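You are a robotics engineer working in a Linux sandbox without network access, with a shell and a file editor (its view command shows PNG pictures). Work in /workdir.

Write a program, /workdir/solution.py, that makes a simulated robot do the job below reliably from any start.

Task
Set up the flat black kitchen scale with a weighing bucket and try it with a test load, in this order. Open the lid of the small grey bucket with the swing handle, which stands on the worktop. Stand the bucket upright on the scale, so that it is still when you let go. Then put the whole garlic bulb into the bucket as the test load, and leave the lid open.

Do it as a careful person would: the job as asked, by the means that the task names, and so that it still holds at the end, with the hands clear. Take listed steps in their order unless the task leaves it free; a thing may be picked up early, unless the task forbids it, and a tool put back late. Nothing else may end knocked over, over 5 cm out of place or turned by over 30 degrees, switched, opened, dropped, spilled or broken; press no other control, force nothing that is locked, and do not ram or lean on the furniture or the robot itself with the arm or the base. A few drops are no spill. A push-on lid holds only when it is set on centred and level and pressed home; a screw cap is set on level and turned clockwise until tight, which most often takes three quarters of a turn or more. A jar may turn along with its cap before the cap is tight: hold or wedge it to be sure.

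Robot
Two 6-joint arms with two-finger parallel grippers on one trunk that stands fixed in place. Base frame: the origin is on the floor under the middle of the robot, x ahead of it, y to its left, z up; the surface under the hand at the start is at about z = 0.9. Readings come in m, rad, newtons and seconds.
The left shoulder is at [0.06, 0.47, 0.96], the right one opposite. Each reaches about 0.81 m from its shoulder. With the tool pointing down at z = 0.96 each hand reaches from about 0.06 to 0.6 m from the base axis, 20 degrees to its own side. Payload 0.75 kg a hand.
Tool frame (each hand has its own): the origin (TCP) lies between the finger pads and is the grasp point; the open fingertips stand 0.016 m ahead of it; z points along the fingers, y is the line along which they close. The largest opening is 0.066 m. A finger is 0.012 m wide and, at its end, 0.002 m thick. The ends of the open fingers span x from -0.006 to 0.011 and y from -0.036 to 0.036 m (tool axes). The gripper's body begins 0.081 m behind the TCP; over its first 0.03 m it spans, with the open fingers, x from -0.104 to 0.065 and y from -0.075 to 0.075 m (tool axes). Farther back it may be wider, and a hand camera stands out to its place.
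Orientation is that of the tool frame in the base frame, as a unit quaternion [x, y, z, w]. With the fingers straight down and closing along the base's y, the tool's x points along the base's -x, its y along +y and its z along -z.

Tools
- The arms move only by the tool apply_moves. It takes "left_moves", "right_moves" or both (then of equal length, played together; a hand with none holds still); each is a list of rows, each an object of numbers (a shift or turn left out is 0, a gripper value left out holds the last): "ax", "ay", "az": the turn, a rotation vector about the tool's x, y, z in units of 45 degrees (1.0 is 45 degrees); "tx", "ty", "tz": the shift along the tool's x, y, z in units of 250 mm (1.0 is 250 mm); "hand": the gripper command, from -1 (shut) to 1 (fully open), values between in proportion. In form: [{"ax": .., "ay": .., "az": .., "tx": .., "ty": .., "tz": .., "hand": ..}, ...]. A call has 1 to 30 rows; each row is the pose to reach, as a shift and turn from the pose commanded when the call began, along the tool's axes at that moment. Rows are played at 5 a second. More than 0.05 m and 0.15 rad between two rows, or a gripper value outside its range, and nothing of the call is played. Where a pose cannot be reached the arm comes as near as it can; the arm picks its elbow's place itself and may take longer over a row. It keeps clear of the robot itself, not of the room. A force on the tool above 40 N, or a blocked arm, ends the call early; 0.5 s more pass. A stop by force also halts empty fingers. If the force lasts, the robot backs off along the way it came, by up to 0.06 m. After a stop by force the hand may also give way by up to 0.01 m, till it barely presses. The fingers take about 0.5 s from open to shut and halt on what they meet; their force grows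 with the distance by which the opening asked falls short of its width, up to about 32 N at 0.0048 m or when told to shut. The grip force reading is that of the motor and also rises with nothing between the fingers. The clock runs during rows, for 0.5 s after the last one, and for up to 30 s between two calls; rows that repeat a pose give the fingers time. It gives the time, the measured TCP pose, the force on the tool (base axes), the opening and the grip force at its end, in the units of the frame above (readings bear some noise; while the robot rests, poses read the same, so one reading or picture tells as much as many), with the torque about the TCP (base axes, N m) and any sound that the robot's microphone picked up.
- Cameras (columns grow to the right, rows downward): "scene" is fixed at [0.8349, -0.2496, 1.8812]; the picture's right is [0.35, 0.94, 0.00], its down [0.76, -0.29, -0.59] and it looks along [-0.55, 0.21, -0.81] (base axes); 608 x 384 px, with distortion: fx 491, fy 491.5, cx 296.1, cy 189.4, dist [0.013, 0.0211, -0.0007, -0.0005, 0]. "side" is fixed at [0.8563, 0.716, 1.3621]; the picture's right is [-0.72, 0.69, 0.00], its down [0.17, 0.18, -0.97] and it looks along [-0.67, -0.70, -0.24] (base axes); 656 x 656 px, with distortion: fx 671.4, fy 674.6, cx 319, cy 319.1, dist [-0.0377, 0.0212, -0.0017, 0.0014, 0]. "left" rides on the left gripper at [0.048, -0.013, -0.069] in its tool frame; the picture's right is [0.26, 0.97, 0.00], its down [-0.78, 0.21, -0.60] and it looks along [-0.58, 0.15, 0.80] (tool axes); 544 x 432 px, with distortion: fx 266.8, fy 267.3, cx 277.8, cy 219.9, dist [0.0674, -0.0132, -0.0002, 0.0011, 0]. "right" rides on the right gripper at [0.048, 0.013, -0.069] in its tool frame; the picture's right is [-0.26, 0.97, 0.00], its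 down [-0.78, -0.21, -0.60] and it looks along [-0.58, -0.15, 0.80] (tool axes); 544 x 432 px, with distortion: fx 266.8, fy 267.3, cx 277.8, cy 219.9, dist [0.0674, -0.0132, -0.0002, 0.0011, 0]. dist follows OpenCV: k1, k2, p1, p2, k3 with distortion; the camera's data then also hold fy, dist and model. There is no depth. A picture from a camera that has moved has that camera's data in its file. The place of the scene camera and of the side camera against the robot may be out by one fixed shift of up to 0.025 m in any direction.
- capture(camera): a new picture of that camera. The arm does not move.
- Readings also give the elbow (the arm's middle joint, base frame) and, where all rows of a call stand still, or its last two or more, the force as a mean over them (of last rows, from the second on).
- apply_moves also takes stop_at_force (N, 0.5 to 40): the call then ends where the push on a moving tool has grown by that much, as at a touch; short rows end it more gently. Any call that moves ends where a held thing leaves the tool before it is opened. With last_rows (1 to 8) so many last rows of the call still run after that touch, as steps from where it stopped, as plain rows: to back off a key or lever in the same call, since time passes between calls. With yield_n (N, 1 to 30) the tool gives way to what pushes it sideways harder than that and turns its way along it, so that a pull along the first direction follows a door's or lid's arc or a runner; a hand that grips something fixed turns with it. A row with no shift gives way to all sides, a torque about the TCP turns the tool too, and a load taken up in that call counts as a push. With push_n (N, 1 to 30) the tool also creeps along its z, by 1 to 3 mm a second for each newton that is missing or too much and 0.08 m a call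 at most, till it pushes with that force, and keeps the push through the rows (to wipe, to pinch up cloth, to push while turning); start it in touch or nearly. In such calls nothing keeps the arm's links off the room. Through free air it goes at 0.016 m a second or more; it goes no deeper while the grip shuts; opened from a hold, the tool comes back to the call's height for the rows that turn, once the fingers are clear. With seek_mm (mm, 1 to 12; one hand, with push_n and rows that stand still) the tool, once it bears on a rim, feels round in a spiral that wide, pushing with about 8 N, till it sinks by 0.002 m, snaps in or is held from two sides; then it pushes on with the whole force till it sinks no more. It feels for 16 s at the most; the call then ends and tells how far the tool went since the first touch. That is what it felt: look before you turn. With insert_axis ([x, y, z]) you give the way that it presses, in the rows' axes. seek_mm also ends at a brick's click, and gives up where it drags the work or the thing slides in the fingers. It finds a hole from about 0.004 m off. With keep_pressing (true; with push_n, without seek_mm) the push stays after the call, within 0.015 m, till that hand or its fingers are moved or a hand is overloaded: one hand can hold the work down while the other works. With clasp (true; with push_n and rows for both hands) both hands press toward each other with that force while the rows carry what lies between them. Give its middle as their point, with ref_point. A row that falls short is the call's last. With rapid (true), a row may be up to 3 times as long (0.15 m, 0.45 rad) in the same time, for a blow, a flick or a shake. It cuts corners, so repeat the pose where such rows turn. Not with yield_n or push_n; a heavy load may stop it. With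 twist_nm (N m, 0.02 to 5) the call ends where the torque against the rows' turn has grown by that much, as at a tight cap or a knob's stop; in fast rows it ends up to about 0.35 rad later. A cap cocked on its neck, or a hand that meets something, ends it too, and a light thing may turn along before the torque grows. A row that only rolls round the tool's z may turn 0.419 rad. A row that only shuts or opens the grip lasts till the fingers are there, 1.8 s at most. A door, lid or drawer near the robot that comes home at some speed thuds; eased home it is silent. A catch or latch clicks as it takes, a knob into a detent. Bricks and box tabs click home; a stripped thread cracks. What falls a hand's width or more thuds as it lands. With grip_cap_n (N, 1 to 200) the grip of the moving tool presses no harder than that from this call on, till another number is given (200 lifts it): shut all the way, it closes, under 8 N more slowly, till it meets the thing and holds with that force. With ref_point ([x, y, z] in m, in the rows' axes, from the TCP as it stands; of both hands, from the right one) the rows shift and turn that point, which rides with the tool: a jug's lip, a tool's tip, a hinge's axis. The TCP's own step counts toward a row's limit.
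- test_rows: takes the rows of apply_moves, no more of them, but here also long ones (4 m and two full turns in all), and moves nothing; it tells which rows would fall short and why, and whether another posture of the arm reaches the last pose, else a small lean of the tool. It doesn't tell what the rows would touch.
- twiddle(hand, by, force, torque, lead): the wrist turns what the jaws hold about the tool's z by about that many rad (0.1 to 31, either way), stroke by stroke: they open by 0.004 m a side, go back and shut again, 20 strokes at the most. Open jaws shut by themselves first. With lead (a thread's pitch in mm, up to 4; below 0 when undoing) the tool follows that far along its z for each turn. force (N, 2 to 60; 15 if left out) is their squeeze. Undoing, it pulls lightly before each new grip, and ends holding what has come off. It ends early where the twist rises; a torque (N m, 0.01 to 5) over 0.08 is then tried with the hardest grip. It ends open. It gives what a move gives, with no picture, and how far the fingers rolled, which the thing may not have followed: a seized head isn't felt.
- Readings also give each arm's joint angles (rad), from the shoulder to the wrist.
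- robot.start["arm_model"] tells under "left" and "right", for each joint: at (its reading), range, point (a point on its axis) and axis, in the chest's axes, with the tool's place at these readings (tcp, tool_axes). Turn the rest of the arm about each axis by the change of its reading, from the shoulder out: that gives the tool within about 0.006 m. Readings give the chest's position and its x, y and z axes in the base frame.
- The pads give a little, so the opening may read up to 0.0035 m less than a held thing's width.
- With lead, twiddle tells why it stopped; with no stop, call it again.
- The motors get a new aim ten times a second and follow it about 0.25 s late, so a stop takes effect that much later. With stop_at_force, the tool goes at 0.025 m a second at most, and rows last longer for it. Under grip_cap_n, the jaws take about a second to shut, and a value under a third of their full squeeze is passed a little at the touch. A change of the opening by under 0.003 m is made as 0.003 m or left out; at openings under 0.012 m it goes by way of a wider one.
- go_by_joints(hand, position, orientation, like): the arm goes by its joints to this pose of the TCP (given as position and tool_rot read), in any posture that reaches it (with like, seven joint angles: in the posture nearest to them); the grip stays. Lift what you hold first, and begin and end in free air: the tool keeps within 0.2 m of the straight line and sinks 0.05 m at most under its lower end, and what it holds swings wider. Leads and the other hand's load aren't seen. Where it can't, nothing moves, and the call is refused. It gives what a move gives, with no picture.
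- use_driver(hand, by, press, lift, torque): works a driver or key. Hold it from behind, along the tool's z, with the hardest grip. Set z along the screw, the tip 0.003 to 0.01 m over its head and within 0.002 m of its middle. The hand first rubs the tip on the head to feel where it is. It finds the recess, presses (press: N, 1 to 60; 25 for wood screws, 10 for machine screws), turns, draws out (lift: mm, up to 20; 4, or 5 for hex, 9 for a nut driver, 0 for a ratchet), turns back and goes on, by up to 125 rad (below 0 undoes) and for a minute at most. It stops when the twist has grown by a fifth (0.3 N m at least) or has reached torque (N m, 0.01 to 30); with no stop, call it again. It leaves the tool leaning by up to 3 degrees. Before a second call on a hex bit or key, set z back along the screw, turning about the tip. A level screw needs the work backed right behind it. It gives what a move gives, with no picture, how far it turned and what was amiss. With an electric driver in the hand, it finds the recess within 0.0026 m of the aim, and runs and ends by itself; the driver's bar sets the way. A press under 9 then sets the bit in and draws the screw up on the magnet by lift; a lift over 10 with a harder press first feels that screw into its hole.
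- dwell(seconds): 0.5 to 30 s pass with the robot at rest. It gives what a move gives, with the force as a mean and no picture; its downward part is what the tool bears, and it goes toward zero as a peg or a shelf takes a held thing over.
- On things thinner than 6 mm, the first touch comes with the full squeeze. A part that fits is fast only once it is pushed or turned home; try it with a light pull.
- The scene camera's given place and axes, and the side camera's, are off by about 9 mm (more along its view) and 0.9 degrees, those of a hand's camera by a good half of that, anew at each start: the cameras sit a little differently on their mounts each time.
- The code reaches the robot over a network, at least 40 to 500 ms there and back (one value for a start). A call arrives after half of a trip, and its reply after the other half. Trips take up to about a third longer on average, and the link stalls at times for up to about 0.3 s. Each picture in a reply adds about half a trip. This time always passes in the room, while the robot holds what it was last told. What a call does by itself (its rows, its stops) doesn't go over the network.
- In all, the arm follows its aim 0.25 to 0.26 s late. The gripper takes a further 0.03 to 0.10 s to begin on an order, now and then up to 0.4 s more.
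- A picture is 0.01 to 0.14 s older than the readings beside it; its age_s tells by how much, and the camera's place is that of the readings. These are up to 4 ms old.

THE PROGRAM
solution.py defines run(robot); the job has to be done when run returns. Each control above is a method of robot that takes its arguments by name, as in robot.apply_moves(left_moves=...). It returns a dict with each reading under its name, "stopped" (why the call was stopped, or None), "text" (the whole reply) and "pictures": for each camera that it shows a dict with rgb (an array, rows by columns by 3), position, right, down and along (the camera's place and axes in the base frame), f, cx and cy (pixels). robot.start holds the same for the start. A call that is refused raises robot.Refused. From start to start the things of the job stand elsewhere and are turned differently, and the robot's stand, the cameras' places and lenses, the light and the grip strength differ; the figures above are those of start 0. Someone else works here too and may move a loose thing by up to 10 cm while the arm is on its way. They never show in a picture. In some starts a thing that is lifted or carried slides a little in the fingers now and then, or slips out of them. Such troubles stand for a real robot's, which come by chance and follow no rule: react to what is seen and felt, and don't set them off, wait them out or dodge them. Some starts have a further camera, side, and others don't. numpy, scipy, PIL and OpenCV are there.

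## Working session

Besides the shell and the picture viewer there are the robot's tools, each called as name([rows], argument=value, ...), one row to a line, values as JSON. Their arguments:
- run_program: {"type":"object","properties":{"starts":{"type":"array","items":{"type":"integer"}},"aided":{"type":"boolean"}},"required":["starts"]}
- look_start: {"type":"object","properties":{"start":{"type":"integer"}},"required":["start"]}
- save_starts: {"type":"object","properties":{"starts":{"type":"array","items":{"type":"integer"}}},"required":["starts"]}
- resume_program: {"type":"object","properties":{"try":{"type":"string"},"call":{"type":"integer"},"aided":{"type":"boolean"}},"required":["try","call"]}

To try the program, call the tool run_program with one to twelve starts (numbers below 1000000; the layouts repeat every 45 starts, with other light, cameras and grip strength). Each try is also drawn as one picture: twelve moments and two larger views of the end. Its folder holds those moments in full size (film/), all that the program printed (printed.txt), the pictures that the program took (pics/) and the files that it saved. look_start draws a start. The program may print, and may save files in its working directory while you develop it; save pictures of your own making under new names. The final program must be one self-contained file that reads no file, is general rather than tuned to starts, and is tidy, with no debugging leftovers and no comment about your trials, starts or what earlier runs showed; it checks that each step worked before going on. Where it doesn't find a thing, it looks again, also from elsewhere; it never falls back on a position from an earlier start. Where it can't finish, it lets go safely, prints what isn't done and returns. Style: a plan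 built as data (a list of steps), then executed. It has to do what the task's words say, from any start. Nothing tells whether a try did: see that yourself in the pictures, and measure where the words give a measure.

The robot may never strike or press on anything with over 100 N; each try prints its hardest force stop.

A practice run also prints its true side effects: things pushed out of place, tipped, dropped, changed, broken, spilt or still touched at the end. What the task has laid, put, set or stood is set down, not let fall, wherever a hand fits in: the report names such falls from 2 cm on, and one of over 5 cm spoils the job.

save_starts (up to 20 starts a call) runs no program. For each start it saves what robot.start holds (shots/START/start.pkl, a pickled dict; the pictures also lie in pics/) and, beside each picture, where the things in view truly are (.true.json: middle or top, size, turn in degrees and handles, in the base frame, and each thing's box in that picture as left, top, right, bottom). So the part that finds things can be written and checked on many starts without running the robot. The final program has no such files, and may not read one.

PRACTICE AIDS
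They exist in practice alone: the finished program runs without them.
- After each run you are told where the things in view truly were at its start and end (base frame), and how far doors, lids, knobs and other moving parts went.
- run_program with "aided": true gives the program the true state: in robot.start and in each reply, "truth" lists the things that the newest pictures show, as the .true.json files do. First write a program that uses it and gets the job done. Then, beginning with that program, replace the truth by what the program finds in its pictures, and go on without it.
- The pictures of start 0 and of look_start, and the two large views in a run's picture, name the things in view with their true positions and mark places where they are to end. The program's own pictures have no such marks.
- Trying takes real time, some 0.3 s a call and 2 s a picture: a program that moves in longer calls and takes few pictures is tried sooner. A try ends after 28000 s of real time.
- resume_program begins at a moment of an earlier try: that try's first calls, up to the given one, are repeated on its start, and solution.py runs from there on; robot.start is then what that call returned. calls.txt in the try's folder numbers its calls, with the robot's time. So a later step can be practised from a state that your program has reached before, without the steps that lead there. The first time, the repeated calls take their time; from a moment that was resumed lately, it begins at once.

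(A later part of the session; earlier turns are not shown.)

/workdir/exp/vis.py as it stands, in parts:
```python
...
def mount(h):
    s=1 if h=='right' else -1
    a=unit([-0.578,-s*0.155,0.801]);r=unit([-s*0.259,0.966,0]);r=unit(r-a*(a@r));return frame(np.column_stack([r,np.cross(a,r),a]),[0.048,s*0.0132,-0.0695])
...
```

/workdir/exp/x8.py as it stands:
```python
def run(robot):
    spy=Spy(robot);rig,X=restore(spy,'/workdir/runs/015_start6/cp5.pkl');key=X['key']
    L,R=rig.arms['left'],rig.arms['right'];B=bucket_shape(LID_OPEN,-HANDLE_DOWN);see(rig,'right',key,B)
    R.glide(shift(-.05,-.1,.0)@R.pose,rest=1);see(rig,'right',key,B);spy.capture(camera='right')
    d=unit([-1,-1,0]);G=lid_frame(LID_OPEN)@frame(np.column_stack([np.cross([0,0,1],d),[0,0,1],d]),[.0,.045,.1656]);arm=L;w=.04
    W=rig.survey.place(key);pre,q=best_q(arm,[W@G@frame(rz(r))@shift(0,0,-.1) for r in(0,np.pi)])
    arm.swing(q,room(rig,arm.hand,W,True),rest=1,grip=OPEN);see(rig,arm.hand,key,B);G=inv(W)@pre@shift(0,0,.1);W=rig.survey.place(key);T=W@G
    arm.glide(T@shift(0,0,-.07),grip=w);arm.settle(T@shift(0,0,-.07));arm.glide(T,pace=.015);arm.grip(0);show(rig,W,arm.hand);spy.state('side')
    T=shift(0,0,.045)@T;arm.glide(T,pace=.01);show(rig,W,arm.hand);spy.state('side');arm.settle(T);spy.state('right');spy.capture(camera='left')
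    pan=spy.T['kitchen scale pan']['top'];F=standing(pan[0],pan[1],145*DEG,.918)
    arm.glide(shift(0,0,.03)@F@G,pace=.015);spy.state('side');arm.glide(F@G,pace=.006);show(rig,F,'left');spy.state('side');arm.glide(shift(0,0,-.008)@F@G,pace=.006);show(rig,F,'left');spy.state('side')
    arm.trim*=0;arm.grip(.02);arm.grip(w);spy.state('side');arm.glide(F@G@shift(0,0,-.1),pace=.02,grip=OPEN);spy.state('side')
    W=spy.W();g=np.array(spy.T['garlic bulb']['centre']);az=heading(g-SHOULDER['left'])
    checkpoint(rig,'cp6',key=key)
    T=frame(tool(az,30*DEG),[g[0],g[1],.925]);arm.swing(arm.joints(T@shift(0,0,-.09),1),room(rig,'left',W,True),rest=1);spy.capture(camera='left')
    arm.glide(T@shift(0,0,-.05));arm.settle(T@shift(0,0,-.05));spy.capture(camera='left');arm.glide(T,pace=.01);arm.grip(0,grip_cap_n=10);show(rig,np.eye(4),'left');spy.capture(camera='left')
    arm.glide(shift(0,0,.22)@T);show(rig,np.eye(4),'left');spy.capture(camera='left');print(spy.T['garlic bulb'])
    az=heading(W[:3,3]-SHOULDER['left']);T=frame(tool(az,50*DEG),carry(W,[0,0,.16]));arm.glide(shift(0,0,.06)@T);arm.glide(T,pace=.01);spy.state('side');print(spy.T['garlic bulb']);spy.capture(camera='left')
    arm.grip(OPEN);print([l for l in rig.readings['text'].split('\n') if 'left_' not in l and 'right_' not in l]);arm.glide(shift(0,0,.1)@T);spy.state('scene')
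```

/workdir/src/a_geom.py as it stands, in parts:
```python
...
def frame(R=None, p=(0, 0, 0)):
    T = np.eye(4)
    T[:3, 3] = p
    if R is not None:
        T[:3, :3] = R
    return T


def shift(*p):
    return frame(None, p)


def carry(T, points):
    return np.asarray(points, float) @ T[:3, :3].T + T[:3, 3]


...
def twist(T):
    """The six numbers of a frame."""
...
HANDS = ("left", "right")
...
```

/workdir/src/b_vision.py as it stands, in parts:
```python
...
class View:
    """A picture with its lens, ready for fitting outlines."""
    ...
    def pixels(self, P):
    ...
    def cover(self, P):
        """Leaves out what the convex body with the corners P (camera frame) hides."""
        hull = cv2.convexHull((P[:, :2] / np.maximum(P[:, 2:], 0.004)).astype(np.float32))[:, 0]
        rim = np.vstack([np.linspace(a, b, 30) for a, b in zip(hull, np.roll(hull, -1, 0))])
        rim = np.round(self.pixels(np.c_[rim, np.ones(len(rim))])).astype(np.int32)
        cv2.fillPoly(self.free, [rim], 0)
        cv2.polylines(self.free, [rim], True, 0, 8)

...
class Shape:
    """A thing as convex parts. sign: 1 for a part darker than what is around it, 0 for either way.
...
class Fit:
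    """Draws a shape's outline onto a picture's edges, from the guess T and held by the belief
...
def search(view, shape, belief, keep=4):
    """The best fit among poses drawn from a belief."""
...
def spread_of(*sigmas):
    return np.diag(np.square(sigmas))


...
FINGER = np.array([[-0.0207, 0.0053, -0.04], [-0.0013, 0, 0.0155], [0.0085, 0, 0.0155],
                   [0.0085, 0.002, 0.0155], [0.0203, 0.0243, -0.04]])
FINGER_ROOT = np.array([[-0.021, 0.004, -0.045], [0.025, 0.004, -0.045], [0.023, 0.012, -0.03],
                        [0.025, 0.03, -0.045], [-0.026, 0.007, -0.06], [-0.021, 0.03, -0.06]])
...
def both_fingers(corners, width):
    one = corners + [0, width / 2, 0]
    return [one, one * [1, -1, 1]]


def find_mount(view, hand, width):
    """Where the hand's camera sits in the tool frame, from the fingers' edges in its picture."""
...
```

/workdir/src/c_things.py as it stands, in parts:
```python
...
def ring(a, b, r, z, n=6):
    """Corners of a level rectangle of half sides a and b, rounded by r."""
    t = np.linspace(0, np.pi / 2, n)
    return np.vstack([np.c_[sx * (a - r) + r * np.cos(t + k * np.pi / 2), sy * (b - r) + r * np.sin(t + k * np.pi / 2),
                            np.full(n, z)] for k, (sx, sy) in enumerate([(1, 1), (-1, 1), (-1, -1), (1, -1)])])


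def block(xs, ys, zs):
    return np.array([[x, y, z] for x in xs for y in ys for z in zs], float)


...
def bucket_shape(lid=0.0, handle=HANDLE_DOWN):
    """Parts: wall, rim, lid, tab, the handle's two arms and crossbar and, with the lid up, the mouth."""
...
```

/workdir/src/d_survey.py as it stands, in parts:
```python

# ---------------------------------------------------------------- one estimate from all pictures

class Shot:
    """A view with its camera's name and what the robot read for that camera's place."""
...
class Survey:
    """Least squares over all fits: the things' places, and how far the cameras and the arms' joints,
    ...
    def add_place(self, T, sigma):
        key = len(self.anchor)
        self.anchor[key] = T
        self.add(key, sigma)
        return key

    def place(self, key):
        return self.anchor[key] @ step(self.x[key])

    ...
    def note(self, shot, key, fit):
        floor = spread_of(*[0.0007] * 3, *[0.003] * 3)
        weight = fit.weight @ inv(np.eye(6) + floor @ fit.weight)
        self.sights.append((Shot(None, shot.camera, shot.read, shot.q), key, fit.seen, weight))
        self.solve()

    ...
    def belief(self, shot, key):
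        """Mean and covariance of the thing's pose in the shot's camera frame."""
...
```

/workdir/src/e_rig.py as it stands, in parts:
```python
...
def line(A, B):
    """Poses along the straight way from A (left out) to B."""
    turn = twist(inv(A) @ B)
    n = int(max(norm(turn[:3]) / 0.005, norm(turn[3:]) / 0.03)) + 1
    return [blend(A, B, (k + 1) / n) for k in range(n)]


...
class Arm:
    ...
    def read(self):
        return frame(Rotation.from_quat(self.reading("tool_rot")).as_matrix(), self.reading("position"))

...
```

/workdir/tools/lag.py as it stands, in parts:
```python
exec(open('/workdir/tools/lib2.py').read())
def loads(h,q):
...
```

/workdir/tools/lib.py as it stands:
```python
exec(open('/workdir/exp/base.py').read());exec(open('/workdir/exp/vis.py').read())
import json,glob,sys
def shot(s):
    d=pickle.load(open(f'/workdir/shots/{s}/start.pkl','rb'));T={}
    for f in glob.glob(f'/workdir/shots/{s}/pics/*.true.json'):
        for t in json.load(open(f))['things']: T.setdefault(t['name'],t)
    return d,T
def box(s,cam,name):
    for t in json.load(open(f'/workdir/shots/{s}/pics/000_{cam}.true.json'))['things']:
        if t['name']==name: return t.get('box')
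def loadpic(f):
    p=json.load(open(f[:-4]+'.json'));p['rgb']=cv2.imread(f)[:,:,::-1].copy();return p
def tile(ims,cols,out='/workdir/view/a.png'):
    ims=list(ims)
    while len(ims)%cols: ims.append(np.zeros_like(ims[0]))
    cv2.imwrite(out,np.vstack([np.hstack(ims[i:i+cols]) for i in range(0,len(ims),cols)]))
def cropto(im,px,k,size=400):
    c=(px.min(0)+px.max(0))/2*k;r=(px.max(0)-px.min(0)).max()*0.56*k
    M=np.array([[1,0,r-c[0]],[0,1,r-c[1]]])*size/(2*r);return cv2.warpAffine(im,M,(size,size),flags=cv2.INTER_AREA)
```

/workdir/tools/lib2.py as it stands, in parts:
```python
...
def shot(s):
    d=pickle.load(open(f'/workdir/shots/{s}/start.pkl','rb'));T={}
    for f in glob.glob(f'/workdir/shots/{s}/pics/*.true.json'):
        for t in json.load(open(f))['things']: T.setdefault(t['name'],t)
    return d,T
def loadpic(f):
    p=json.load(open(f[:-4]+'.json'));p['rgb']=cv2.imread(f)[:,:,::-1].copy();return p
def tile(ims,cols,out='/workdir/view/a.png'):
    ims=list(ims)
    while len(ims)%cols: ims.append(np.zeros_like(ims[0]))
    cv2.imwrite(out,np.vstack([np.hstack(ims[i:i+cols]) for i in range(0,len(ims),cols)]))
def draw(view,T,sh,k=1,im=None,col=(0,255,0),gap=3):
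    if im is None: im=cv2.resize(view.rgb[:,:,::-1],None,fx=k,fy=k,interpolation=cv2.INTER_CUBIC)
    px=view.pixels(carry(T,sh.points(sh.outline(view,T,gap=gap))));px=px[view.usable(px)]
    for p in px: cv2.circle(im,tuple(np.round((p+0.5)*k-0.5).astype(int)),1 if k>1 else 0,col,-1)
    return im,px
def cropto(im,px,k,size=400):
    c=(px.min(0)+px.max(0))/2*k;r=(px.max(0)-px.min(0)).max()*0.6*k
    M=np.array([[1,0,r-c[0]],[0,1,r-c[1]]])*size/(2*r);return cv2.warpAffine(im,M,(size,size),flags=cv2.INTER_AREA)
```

View /workdir/view/a.png

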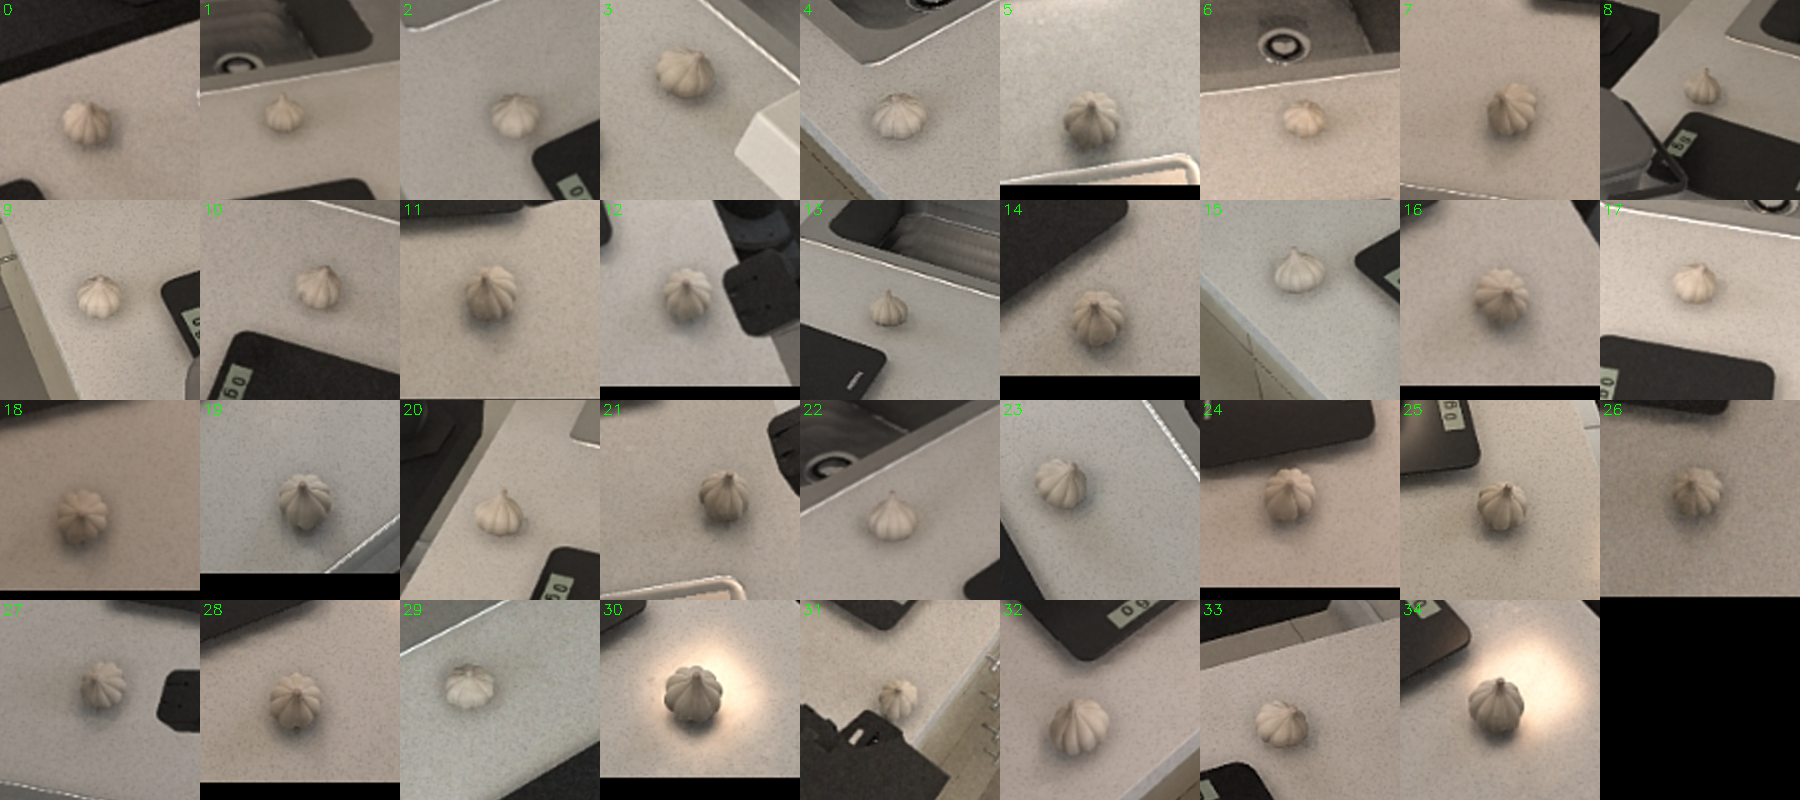

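View /workdir/view/b.png

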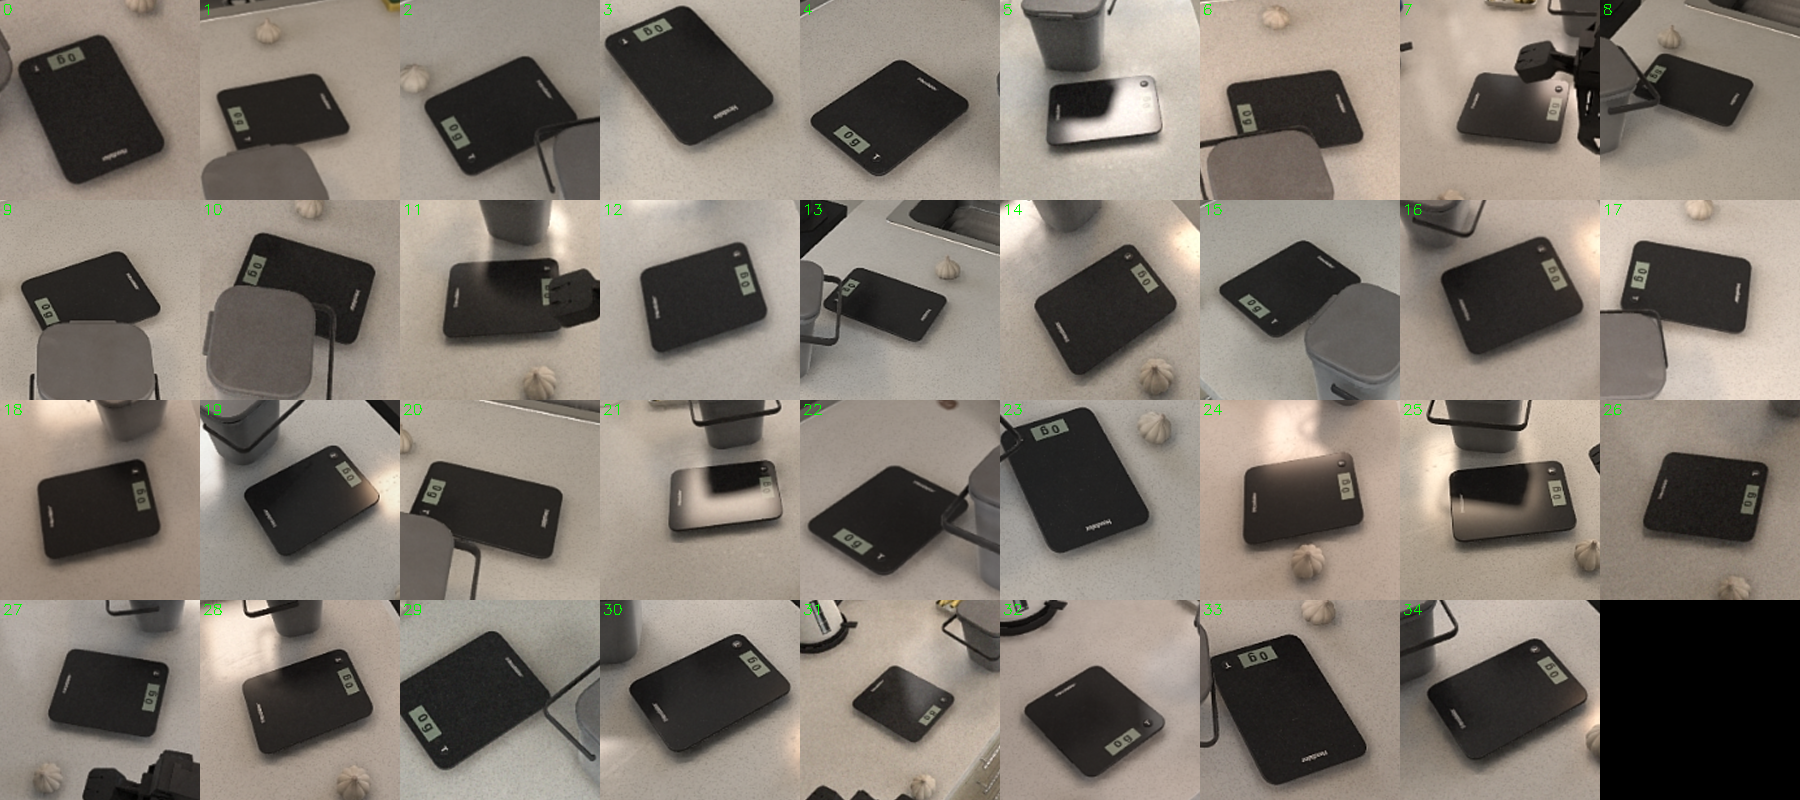

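```bash
cd /workdir && cat > tools/cal_scale.py <<'E'
exec(open('tools/lib2.py').read())
from scipy.optimize import minimize
def eye(p): return frame(Rotation.from_matrix(np.column_stack([p['right'],p['down'],p['along']])).as_matrix(),p['position'])
D=[]
for s in range(35):
    d,T=shot(s)
    for c in('scene','side'):
        if c in d['pictures']:
            p=d['pictures'][c];D.append((View(p),inv(eye(p))@shift(*T['kitchen scale pan']['top'])))
def sh(a,b,r,z0=-.013): return Shape([np.vstack([ring(a,b,r,z) for z in(z0,0)])+[-.018,0,0]],1)
cov=spread_of(.015,.015,.006,.01,.01,.015)
acc=0;n=0
for a,b in((.1,.075),(.105,.08),(.11,.08),(.1,.08),(.105,.075)):
    S=sh(a,b,.015);F=[search(v,S,(T,cov)) for v,T in D[::3]];print(a,b,np.mean([f.quality for f in F]),np.mean([twist(inv(T)@f.T) for f,(v,T) in zip(F,D[::3])],0))
S=sh(.105,.08,.015)
for v,T in D:
    f=search(v,S,(T,cov))
    if f.quality<.6: continue
    g=np.stack(np.meshgrid(np.arange(-.15,.15,.0004),np.arange(-.1,.1,.0004)),-1);px=v.pixels(carry(f.T,np.concatenate([g,0*g[...,:1]],-1))).astype(np.float32)
    acc=acc+cv2.remap(v.rgb,px[...,0],px[...,1],cv2.INTER_CUBIC).astype(float);n+=1
im=(acc/n).astype(np.uint8)[:,:,::-1].copy();print(n,len(D))
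for x in range(-14,15,2): cv2.line(im,(375+x*25,0),(375+x*25,12),(0,0,255));cv2.putText(im,str(x),(368+x*25,26),0,.4,(0,0,255))
for y in range(-8,9,2): cv2.line(im,(0,250+y*25),(12,250+y*25),(0,0,255));cv2.putText(im,str(y),(14,254+y*25),0,.4,(0,0,255))
cv2.imwrite('view/a.png',im)
E
python3 tools/cal_scale.py
```

```text
0.1 0.075 0.5754206115466981 [ 0.0011  0.0004  0.002  -0.0014 -0.0003 -0.0012]
0.105 0.08 0.7043392523067539 [-0.0015 -0.0014  0.0045 -0.0007  0.0008 -0.001 ]
0.11 0.08 0.6962617575086182 [-0.0022 -0.0024  0.0007 -0.0008  0.0012 -0.0006]
0.1 0.08 0.6359200892309997 [ 0.0016 -0.0009  0.0028 -0.0011 -0.001  -0.001 ]
0.105 0.075 0.6156290556225499 [-0.0004  0.0011  0.0044 -0.0013  0.0003 -0.0013]
53 70
```

View /workdir/view/a.png

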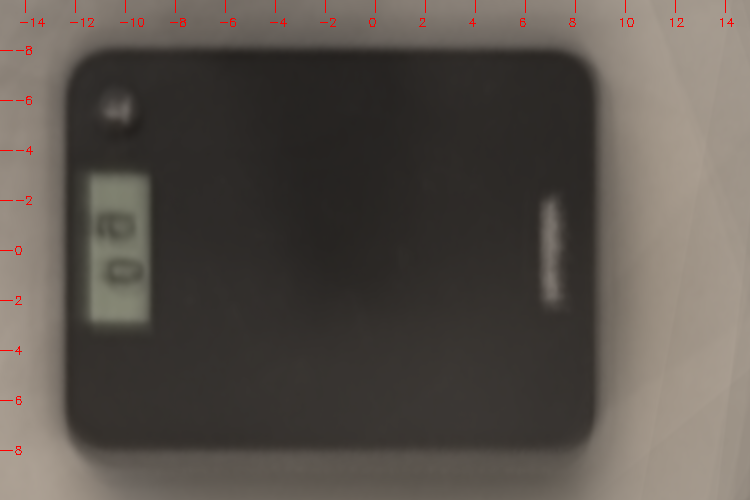

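```bash
cd /workdir && cat tools/bundle.py tools/t_survey.py tools/t_sweep.py; ls runs/009_start6/pics | wc -l; ls runs/009_start6/pics | head -8; cat runs/010_start6/printed.txt
```

```text
exec(open('/workdir/tools/lib.py').read())
F=pickle.load(open('/workdir/view/cal.pkl','rb'));c=dict(CP);c['b1']=.158;c['b0']=.148;c['l0']=.1595;c['t0']=.1605
free=[k for k in c if k not in('ba','bb','b1','hz','hr')]
V=[]
for f in F:
    v=View(f['pic']);mask_fingers(v,f['M'],f['w']);V.append(v)
for it,sig in enumerate([2,1.5,1.3,1.3,1,1,1]):
    sh=caddy_shape(c);dA=[(np.vstack(caddy_parts({**c,k:c[k]+1e-5}))-sh.A) for k in free];H=np.eye(len(free))/.002**2;g=np.zeros(len(free));Q=[]
    for f,v in zip(F,V):
        T,q,S=fit(v,f['T'],sh,(2,sig),(.02,.02,.02,.1,.1,.1));f['T']=T;f['qual']=q;Q.append(q)
        if q<0.3: continue
        px,n=normals(v,T,sh.A,S);at,st=peaks(*v.profiles(px,n,4),sh.pol[S[:,3].astype(int)]);r,w,W=assign(at,st,np.zeros(len(S)),sig)
        J=jac(v,T,pts(sh.A,S),n);K=np.stack([((v.pixels(carry(T,pts(sh.A+d,S)))-px)*n).sum(1)/1e-5 for d in dA],1)
        A=J.T@(J*w[:,None])+np.eye(6)*1e2;B=J.T@(K*w[:,None]);H+=K.T@(K*w[:,None])-B.T@np.linalg.solve(A,B);g+=K.T@(w*r)-B.T@np.linalg.solve(A,J.T@(w*r))
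    x=np.linalg.solve(H,g)*1.3
    for k,d in zip(free,x): c[k]+=d
    print(it,np.mean(Q),np.abs(x).max())
print({k:round(float(v),4) for k,v in c.items()});pickle.dump(F,open('/workdir/view/cal2.pkl','wb'))
print(np.round(sorted(Q)[:12],2))
exec(open('/workdir/tools/lib2.py').read())
B=bucket_shape()
for run in sys.argv[1:]:
    F=pickle.load(open(run+'/fixes.pkl','rb'));S=Survey();W=F[0]['W'];key=S.add_place(W@step([.01,-.01,0,0,0,.05]),[.02,.02,.0005,.002,.002,.1])
    for h in HANDS: S.mount[h]=find_mount(View(loadpic(f'{run}/pics/000_{h}.png')),h,.066)
    t=time.time();out=[]
    for f in F:
        v=View(f['pic']);h=f['h']
        for P in both_fingers(np.vstack([FINGER,FINGER_ROOT]),f['w']): v.cover(carry(inv(S.mount[h]),P))
        s=Shot(v,h,f['read'],f['q']);bel=S.belief(s,key);fit=search(v,B,bel)
        tip=np.array([0,.07,.16]);e=np.linalg.norm(carry(fit.T,tip)-carry(bel[0],tip))*1000
        out.append('%s q%.2f s%.0f e%.1f'%(h[0],fit.quality,fit.strain,e));S.note(s,key,fit)
    print(run,'%.1fs/view'%((time.time()-t)/len(F)));print(' | '.join(out));print(twist(inv(W)@S.place(key)));[print(h,(S.x[h]*np.r_[[57.3]*6,([1000]*3+[57.3]*3)*2]).round(1)) for h in HANDS]
exec(open('/workdir/tools/lib.py').read())
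bad=[];good={}
for s in range(35):
    d,T=shot(s);W=true_caddy(T);o=[]
    for cam in('scene','side'):
        v=View(d['pictures'][cam]);t=time.time();r=sweep(v,CADDY,np.array([0.52,-0.08]),(0.25,0.32),D(np.arange(0,360,15)))
        X=v.pose@r[0][0];e=(X[:3,3]-W[:3,3])*1000;ey=np.degrees(wrap(yaw_of(X)-yaw_of(W)))
        alt=[x[1] for x in r[1:] if np.linalg.norm(twist(inv(x[0])@r[0][0])*[10,10,10,1,1,1])>0.4]
        o.append('%s %s %4.0f q%.2f s%.2f/%.2f %.1fs'%(cam,np.round(e).astype(int),ey,r[0][2],r[0][1],max(alt+[0]),time.time()-t))
        if np.linalg.norm(e)>70 or abs(ey)>6: bad.append(cropto(*draw(v,r[0][0],CADDY,3),3,300))
        else: good[s,cam]=r[0][0]
    print(s,*o)
pickle.dump(good,open('/tmp/good.pkl','wb'))
if bad: tile(bad,5)
58
000_left.json
000_left.png
000_right.json
000_right.png
000_scene.json
000_scene.png
000_side.json
000_side.png
4 see right q0.54 n220 strain 4 e 16.4
6 see right q0.44 n222 strain 27 e 13.7
8 see right q0.50 n224 strain 4 e 4.4
10 see right q0.64 n207 strain 23 e 8.4
12 see left q0.72 n320 strain 5 e 16.8
14 see left q0.70 n318 strain 1 e 2.6
16 see left q0.67 n300 strain 1 e 2.1
19 see left q0.80 n181 strain 2 e 1.4
    left tcp in caddy [ 0.0033 -0.0487  0.1965] F [14.1, -21.4, 9.7] w 0.0 g 15.3
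[ 0.0024 -0.0489  0.1952]
    left tcp in caddy [ 0.002  -0.0484  0.1946] F [-8.1, 13.4, -6.5] w 0.0 g 16.4
    right tcp in caddy [0.0012 0.1071 0.188 ] F [-11.9, -6.9, -1.6] w 0.0661 g 0.1
[-0.0009  0.1052  0.1882]
    right tcp in caddy [0.0011 0.1058 0.1875] F [10.7, 7.2, -2.8] w 0.0661 g 0.1
28 see right q0.58 n180 strain 10 e 3.2
CHECKPOINT cp1 call 28
    right tcp in caddy [0.0009 0.0856 0.1874] F [-12.2, -8.1, -2.6] w 0.0661 g 0.1
[-0.0009  0.0832  0.1882]
30 see right q0.57 n190 strain 6 e 2.5
31 TRUTH [0.385, -0.058, 0.979] 1.0 tilt 0 lid -0.0 handle -94.0
    left tcp in caddy [ 0.0026 -0.047   0.1908] F [14.9, -20.3, 11.2] w 0.0 g 15.4
    left tcp in caddy [ 0.0033 -0.0479  0.1905] F [9.3, -13.6, 20.9] w 0.0 g 15.7
clock: 50.3
left_position: [0.3788, -0.0106, 1.0941]
left_tool_rot: [0.481, 0.822, -0.153, 0.262]
left_wrist_force: [9.3, -13.6, 20.9]
left_mean force: [11.36, -16.48, 17.33]
left_still pressing with: 15
left_ft_torque: [0.45, 0.13, 0.06]
left_width: 0.0
left_grasp_force: 15.7
left_joint angles: [0.967, 0.374, 0.0, 1.066, 0.058, 1.091, -0.101]
left_elbow: [0.1531, 0.3341, 1.218]
right_position: [0.3951, -0.1487, 1.0953]
right_tool_rot: [0.101, 0.75, 0.646, 0.104]
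right_wrist_force: [-8.5, -6.8, 0.5]
right_mean force: [-9.21, -6.76, -0.6]
right_ft_torque: [0.11, 0.0, 0.37]
right_width: 0.0661
right_grasp_force: 0.1
right_joint angles: [0.443, -0.059, 0.0, 2.11, 1.81, 0.855, -0.541]
right_elbow: [0.0979, -0.4519, 1.263]
left joints allow a turn about the tool's z of: [2.967, -3.142]
chest position: [0.0, 0.0001, 0.96]
chest axes: [[1.0, 0.0, 0.0002], [0.0, 1.0, 0.0], [-0.0002, 0.0, 1.0]]
34 TRUTH [0.385, -0.058, 0.979] 1.0 tilt 0 lid -0.0 handle -94.0
    left tcp in caddy [ 0.0033 -0.048   0.1904] F [8.6, -12.1, 21.7] w 0.0 g 15.6
    right tcp in caddy [-0.0006  0.0837  0.1912] F [1.3, -4.0, -10.7] w 0.0661 g 0.1
36 TRUTH [0.385, -0.058, 0.979] 1.0 tilt 0 lid -0.0 handle -94.0
    left tcp in caddy [ 0.0034 -0.0483  0.1904] F [7.4, -10.3, 23.5] w 0.0 g 15.9
    right tcp in caddy [-0.0008  0.0832  0.1953] F [0.9, -3.2, -12.3] w 0.0661 g 0.1
38 TRUTH [0.385, -0.058, 0.979] 1.0 tilt 0 lid 0.0 handle -94.0
    left tcp in caddy [ 0.0033 -0.0488  0.1901] F [6.9, -9.3, 23.6] w 0.0 g 15.7
    right tcp in caddy [-0.0009  0.0826  0.1988] F [1.5, -1.0, -16.3] w 0.0661 g 0.2
40 TRUTH [0.385, -0.06, 0.98] 1.0 tilt 2 lid 0.0 handle -94.0
    left tcp in caddy [ 0.0023 -0.0497  0.1897] F [6.2, -6.2, 23.4] w 0.0 g 15.4
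    right tcp in caddy [-0.0012  0.0826  0.208 ] F [1.5, -2.4, -14.1] w 0.0661 g 0.0
42 TRUTH [0.386, -0.066, 0.984] 1.0 tilt 6 lid 0.0 handle -94.0
    left tcp in caddy [ 0.0014 -0.0508  0.1873] F [6.7, -6.4, 24.6] w 0.0 g 15.8
    right tcp in caddy [-0.0016  0.0804  0.219 ] F [1.5, -3.8, -12.2] w 0.0661 g 0.0
44 TRUTH [0.387, -0.074, 0.988] 0.0 tilt 13 lid -0.0 handle -94.0
    left tcp in caddy [ 0.0014 -0.0499  0.1774] F [2.1, -1.6, 11.8] w 0.0 g 16.1
    right tcp in caddy [0.0015 0.0772 0.2324] F [1.5, -0.3, -8.2] w 0.0657 g 0.0
46 TRUTH [0.385, -0.093, 0.994] -1.0 tilt 27 lid -0.0 handle -94.0
    left tcp in caddy [ 0.0024 -0.0489  0.1656] F [1.5, -0.6, 5.3] w 0.0 g 16.0
    right tcp in caddy [0.0009 0.0751 0.237 ] F [2.0, -1.5, -8.8] w 0.0661 g 0.0
48 TRUTH [0.385, -0.1, 0.994] 0.0 tilt 33 lid -0.0 handle -94.0
```

```bash
cd /workdir && cat > tools/cal_scale2.py <<'E'
exec(open('tools/lib2.py').read())
B=bucket_shape();D=[]
for st in(9,6,27):
    run=f'runs/009_start{st}';F=pickle.load(open(run+'/fixes.pkl','rb'));S=Survey();W=F[0]['W'];key=S.add_place(W,[.0005,.0005,.0005,.002,.002,.01])
    for h in HANDS: S.mount[h]=find_mount(View(loadpic(f'{run}/pics/000_{h}.png')),h,.066)
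    sh=[]
    for f in F:
        v=View(f['pic']);h=f['h']
        for P in both_fingers(np.vstack([FINGER,FINGER_ROOT]),f['w']): v.cover(carry(inv(S.mount[h]),P))
        s=Shot(v,h,f['read'],f['q']);fit=search(v,B,S.belief(s,key));sh.append(s)
        if fit.quality>.55: S.note(s,key,fit)
    pan=shot(st)[1]['kitchen scale pan']['top']
    for s in sh:
        C=inv(S.eye(s));v=s.view
        for p in B.parts: 
            if carry(C@W,p)[:,2].min()>0: v.cover(carry(C@W,p))
        D.append((v,C@shift(*pan)))
pickle.dump(D,open('/tmp/scaleD.pkl','wb'))
E
python3 tools/cal_scale2.py; python3 - <<'E'
exec(open('tools/lib2.py').read())
D=pickle.load(open('/tmp/scaleD.pkl','rb'))
S=Shape([np.vstack([ring(.106,.08,.018,z) for z in(-.013,0)])+[-.018,0,0],block((-.115,-.09),(-.03,.03),(0,.0002))],[1,-1])
ims=[]
for v,T in D:
    f=Fit(v,S,T,(T,spread_of(.002,.002,.001,.004,.004,.004)))
    if f.count>130: ims.append(cropto(*draw(v,T,S,3,gap=8),3,560));print('%.2f'%f.quality,f.count,twist(inv(T)@f.T))
tile(ims[::3][:6],3)
E
```

```text
bash:  3222 Killed                     python3 tools/cal_scale2.py
Traceback (most recent call last):
  File "<stdin>", line 2, in <module>
EOFError: Ran out of input
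```

View /workdir/view/a.png

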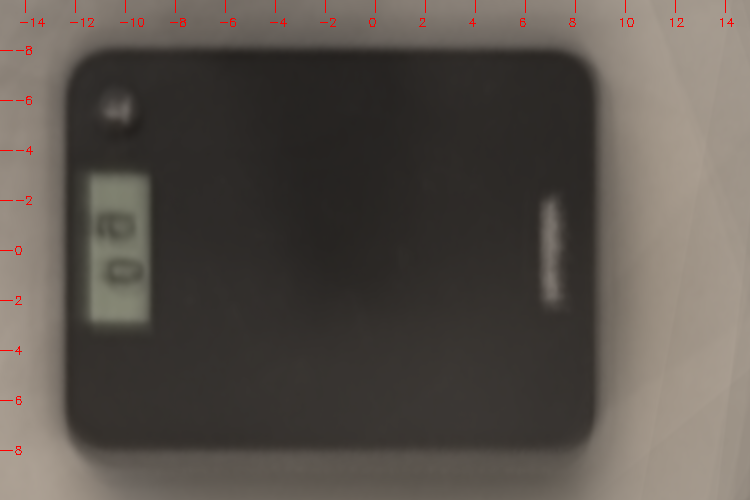

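```bash
cd /workdir && free -m; cat /sys/fs/cgroup/memory.max; sed -i 's/;sh.append(s)/;sh.append(s);v.maps={}/' tools/cal_scale2.py; python3 tools/cal_scale2.py; python3 - <<'E'
exec(open('tools/lib2.py').read())
D=pickle.load(open('/tmp/scaleD.pkl','rb'))
S=Shape([np.vstack([ring(.106,.08,.018,z) for z in(-.013,0)])+[-.018,0,0],block((-.115,-.09),(-.03,.03),(0,.0002))],[1,-1])
ims=[];o=[]
for v,T in D:
    f=Fit(v,S,T,(T,spread_of(.002,.002,.001,.004,.004,.004)))
    if f.count>130: ims.append(cropto(*draw(v,T,S,3,gap=8),3,560));o.append([f.quality,*twist(inv(T)@f.T)])
print(len(o),np.mean(o,0),np.std(o,0))
tile(ims[::len(ims)//6][:6],3)
E
```

```text
               total        used        free      shared  buff/cache   available
Mem:            3984         317        1891          13        1994        3667
Swap:              0           0           0
2 [ 0.5735 -0.0023  0.0004  0.0008  0.0003 -0.0005  0.001 ] [0.0128 0.0001 0.0033 0.0001 0.0005 0.0011 0.0004]cat: /sys/fs/cgroup/memory.max: No such file or directory
Traceback (most recent call last):
  File "<stdin>", line 9, in <module>
ValueError: slice step cannot be zero
```

View /workdir/view/a.png

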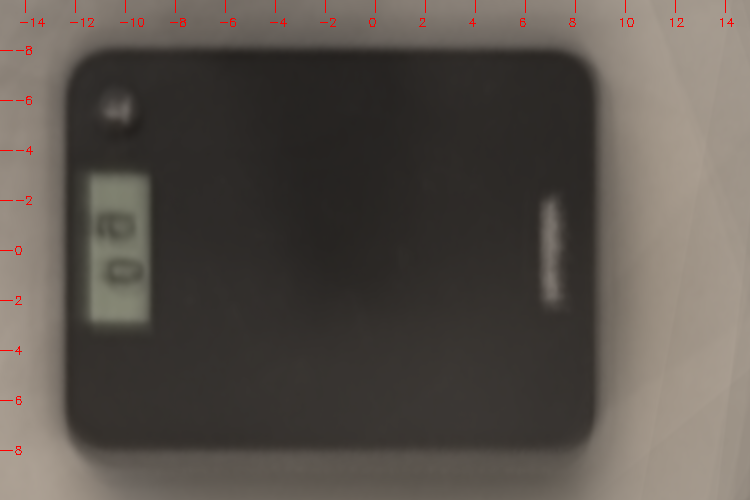

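```bash
cd /workdir && python3 - <<'E'
exec(open('tools/lib2.py').read())
D=pickle.load(open('/tmp/scaleD.pkl','rb'));print(len(D))
S=Shape([np.vstack([ring(.106,.08,.018,z) for z in(-.013,0)])+[-.018,0,0],block((-.115,-.09),(-.03,.03),(0,.0002))],[1,-1])
ims=[];o=[]
for v,T in D:
    f=Fit(v,S,T,(T,spread_of(.002,.002,.001,.004,.004,.004)))
    if f.count>70: ims.append((f.count,cropto(*draw(v,T,S,3,gap=8),3,560)));o.append([f.quality,*twist(inv(T)@f.T)])
print(len(o),np.mean(o,0),np.std(o,0))
ims.sort(key=lambda a:-a[0]);tile([a[1] for a in ims[:6]],3)
E
```

```text
113
8 [ 0.5994 -0.0015  0.0005  0.0006  0.0003 -0.0011  0.0006] [0.0867 0.0012 0.0032 0.0003 0.0005 0.0019 0.0005]
```

View /workdir/view/a.png

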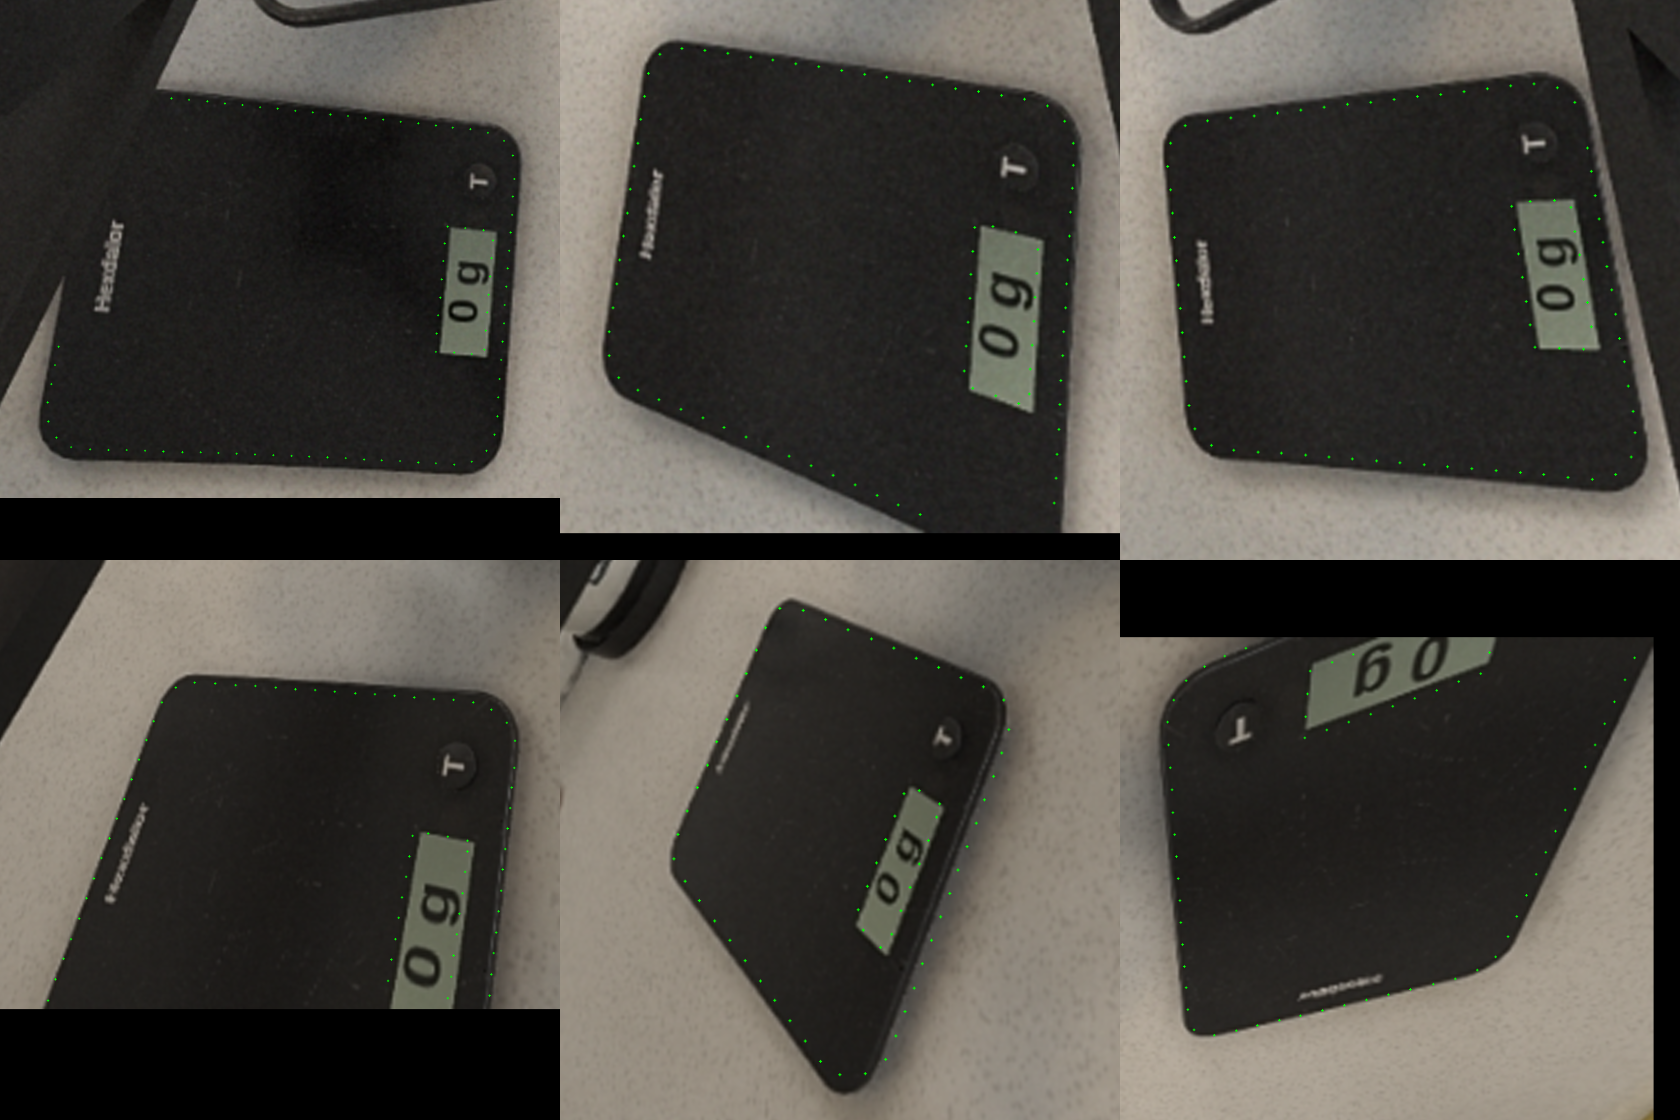

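```bash
cd /workdir && python3 - <<'E'
exec(open('tools/lib2.py').read())
from scipy.optimize import minimize
D=pickle.load(open('/tmp/scaleD.pkl','rb'))
def mk(x): return Shape([np.vstack([ring(x[0],x[1],x[2],z) for z in(-x[3],0)])+[-.018,0,0],block((x[4],x[5]),(-x[6],x[6]),(0,.0002)),np.vstack([ring(x[0]-x[7],x[1]-x[7],.015,z) for z in(-.016,-x[3])])+[-.018,0,0]],[1,-1,1])
x=np.array([.11,.0825,.018,.007,-.117,-.092,.03,.008]);cov=spread_of(.002,.002,.0006,.003,.003,.004)
D=[(v,f.T,T) for v,T in D for f in[Fit(v,mk(x),T,(T,cov))] if f.count>50];print(len(D))
def cost(x):
    S=mk(x);return -np.mean([Fit(v,S,T,(T0,cov),(1.5,1),faint=.15).quality for v,T,T0 in D])
print(cost(x))
for d in(.002,.001,.0005,.0005):
    for i in range(8):
        c=[cost(x+np.eye(8)[i]*k*d) for k in(-1,0,1)];x[i]+=d*(np.argmin(c)-1)
    print(x,min(c))
E
```

```text
18
-0.6139055763271897
[ 0.108   0.0845  0.018   0.007  -0.117  -0.092   0.03    0.01  ] -0.704881772228328
[ 0.109   0.0845  0.019   0.007  -0.117  -0.092   0.03    0.011 ] -0.7258615894332068
[ 0.109   0.084   0.019   0.007  -0.1165 -0.092   0.03    0.0115] -0.7327072560955378
[ 0.1085  0.084   0.0185  0.0075 -0.1165 -0.092   0.03    0.012 ] -0.7358991553148357
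```

```bash
cd /workdir && ls runs/010_start6/pics | grep png | head -12; python3 - <<'E'
exec(open('tools/lib2.py').read())
class Spy: pass
n,T,sv,arms,rd,extra=pickle.load(open('runs/010_start6/cp1.pkl','rb'))
S=Survey();sv['sights']=[(Shot(**s),*r) for s,*r in sv['sights']];S.__dict__=sv
fs=sorted(glob.glob('runs/010_start6/pics/*_right.png'));print(fs)
B=bucket_shape();ims=[]
for f,(s,key,seen,w) in zip(fs[2:],S.sights[:4]):
    v=View(loadpic(f));im,px=draw(v,seen,B,3,gap=6);C=inv(S.eye(s))@S.place(key);ims.append(cropto(im,px,3,800))
tile(ims,2)
E
```

```text
000_left.png
000_right.png
000_scene.png
000_side.png
001_left.png
002_right.png
004_right.png
007_right.png
009_right.png
012_right.png
014_left.png
017_left.png
['runs/010_start6/pics/000_right.png', 'runs/010_start6/pics/002_right.png', 'runs/010_start6/pics/004_right.png', 'runs/010_start6/pics/007_right.png', 'runs/010_start6/pics/009_right.png', 'runs/010_start6/pics/012_right.png', 'runs/010_start6/pics/033_right.png', 'runs/010_start6/pics/035_right.png']
```

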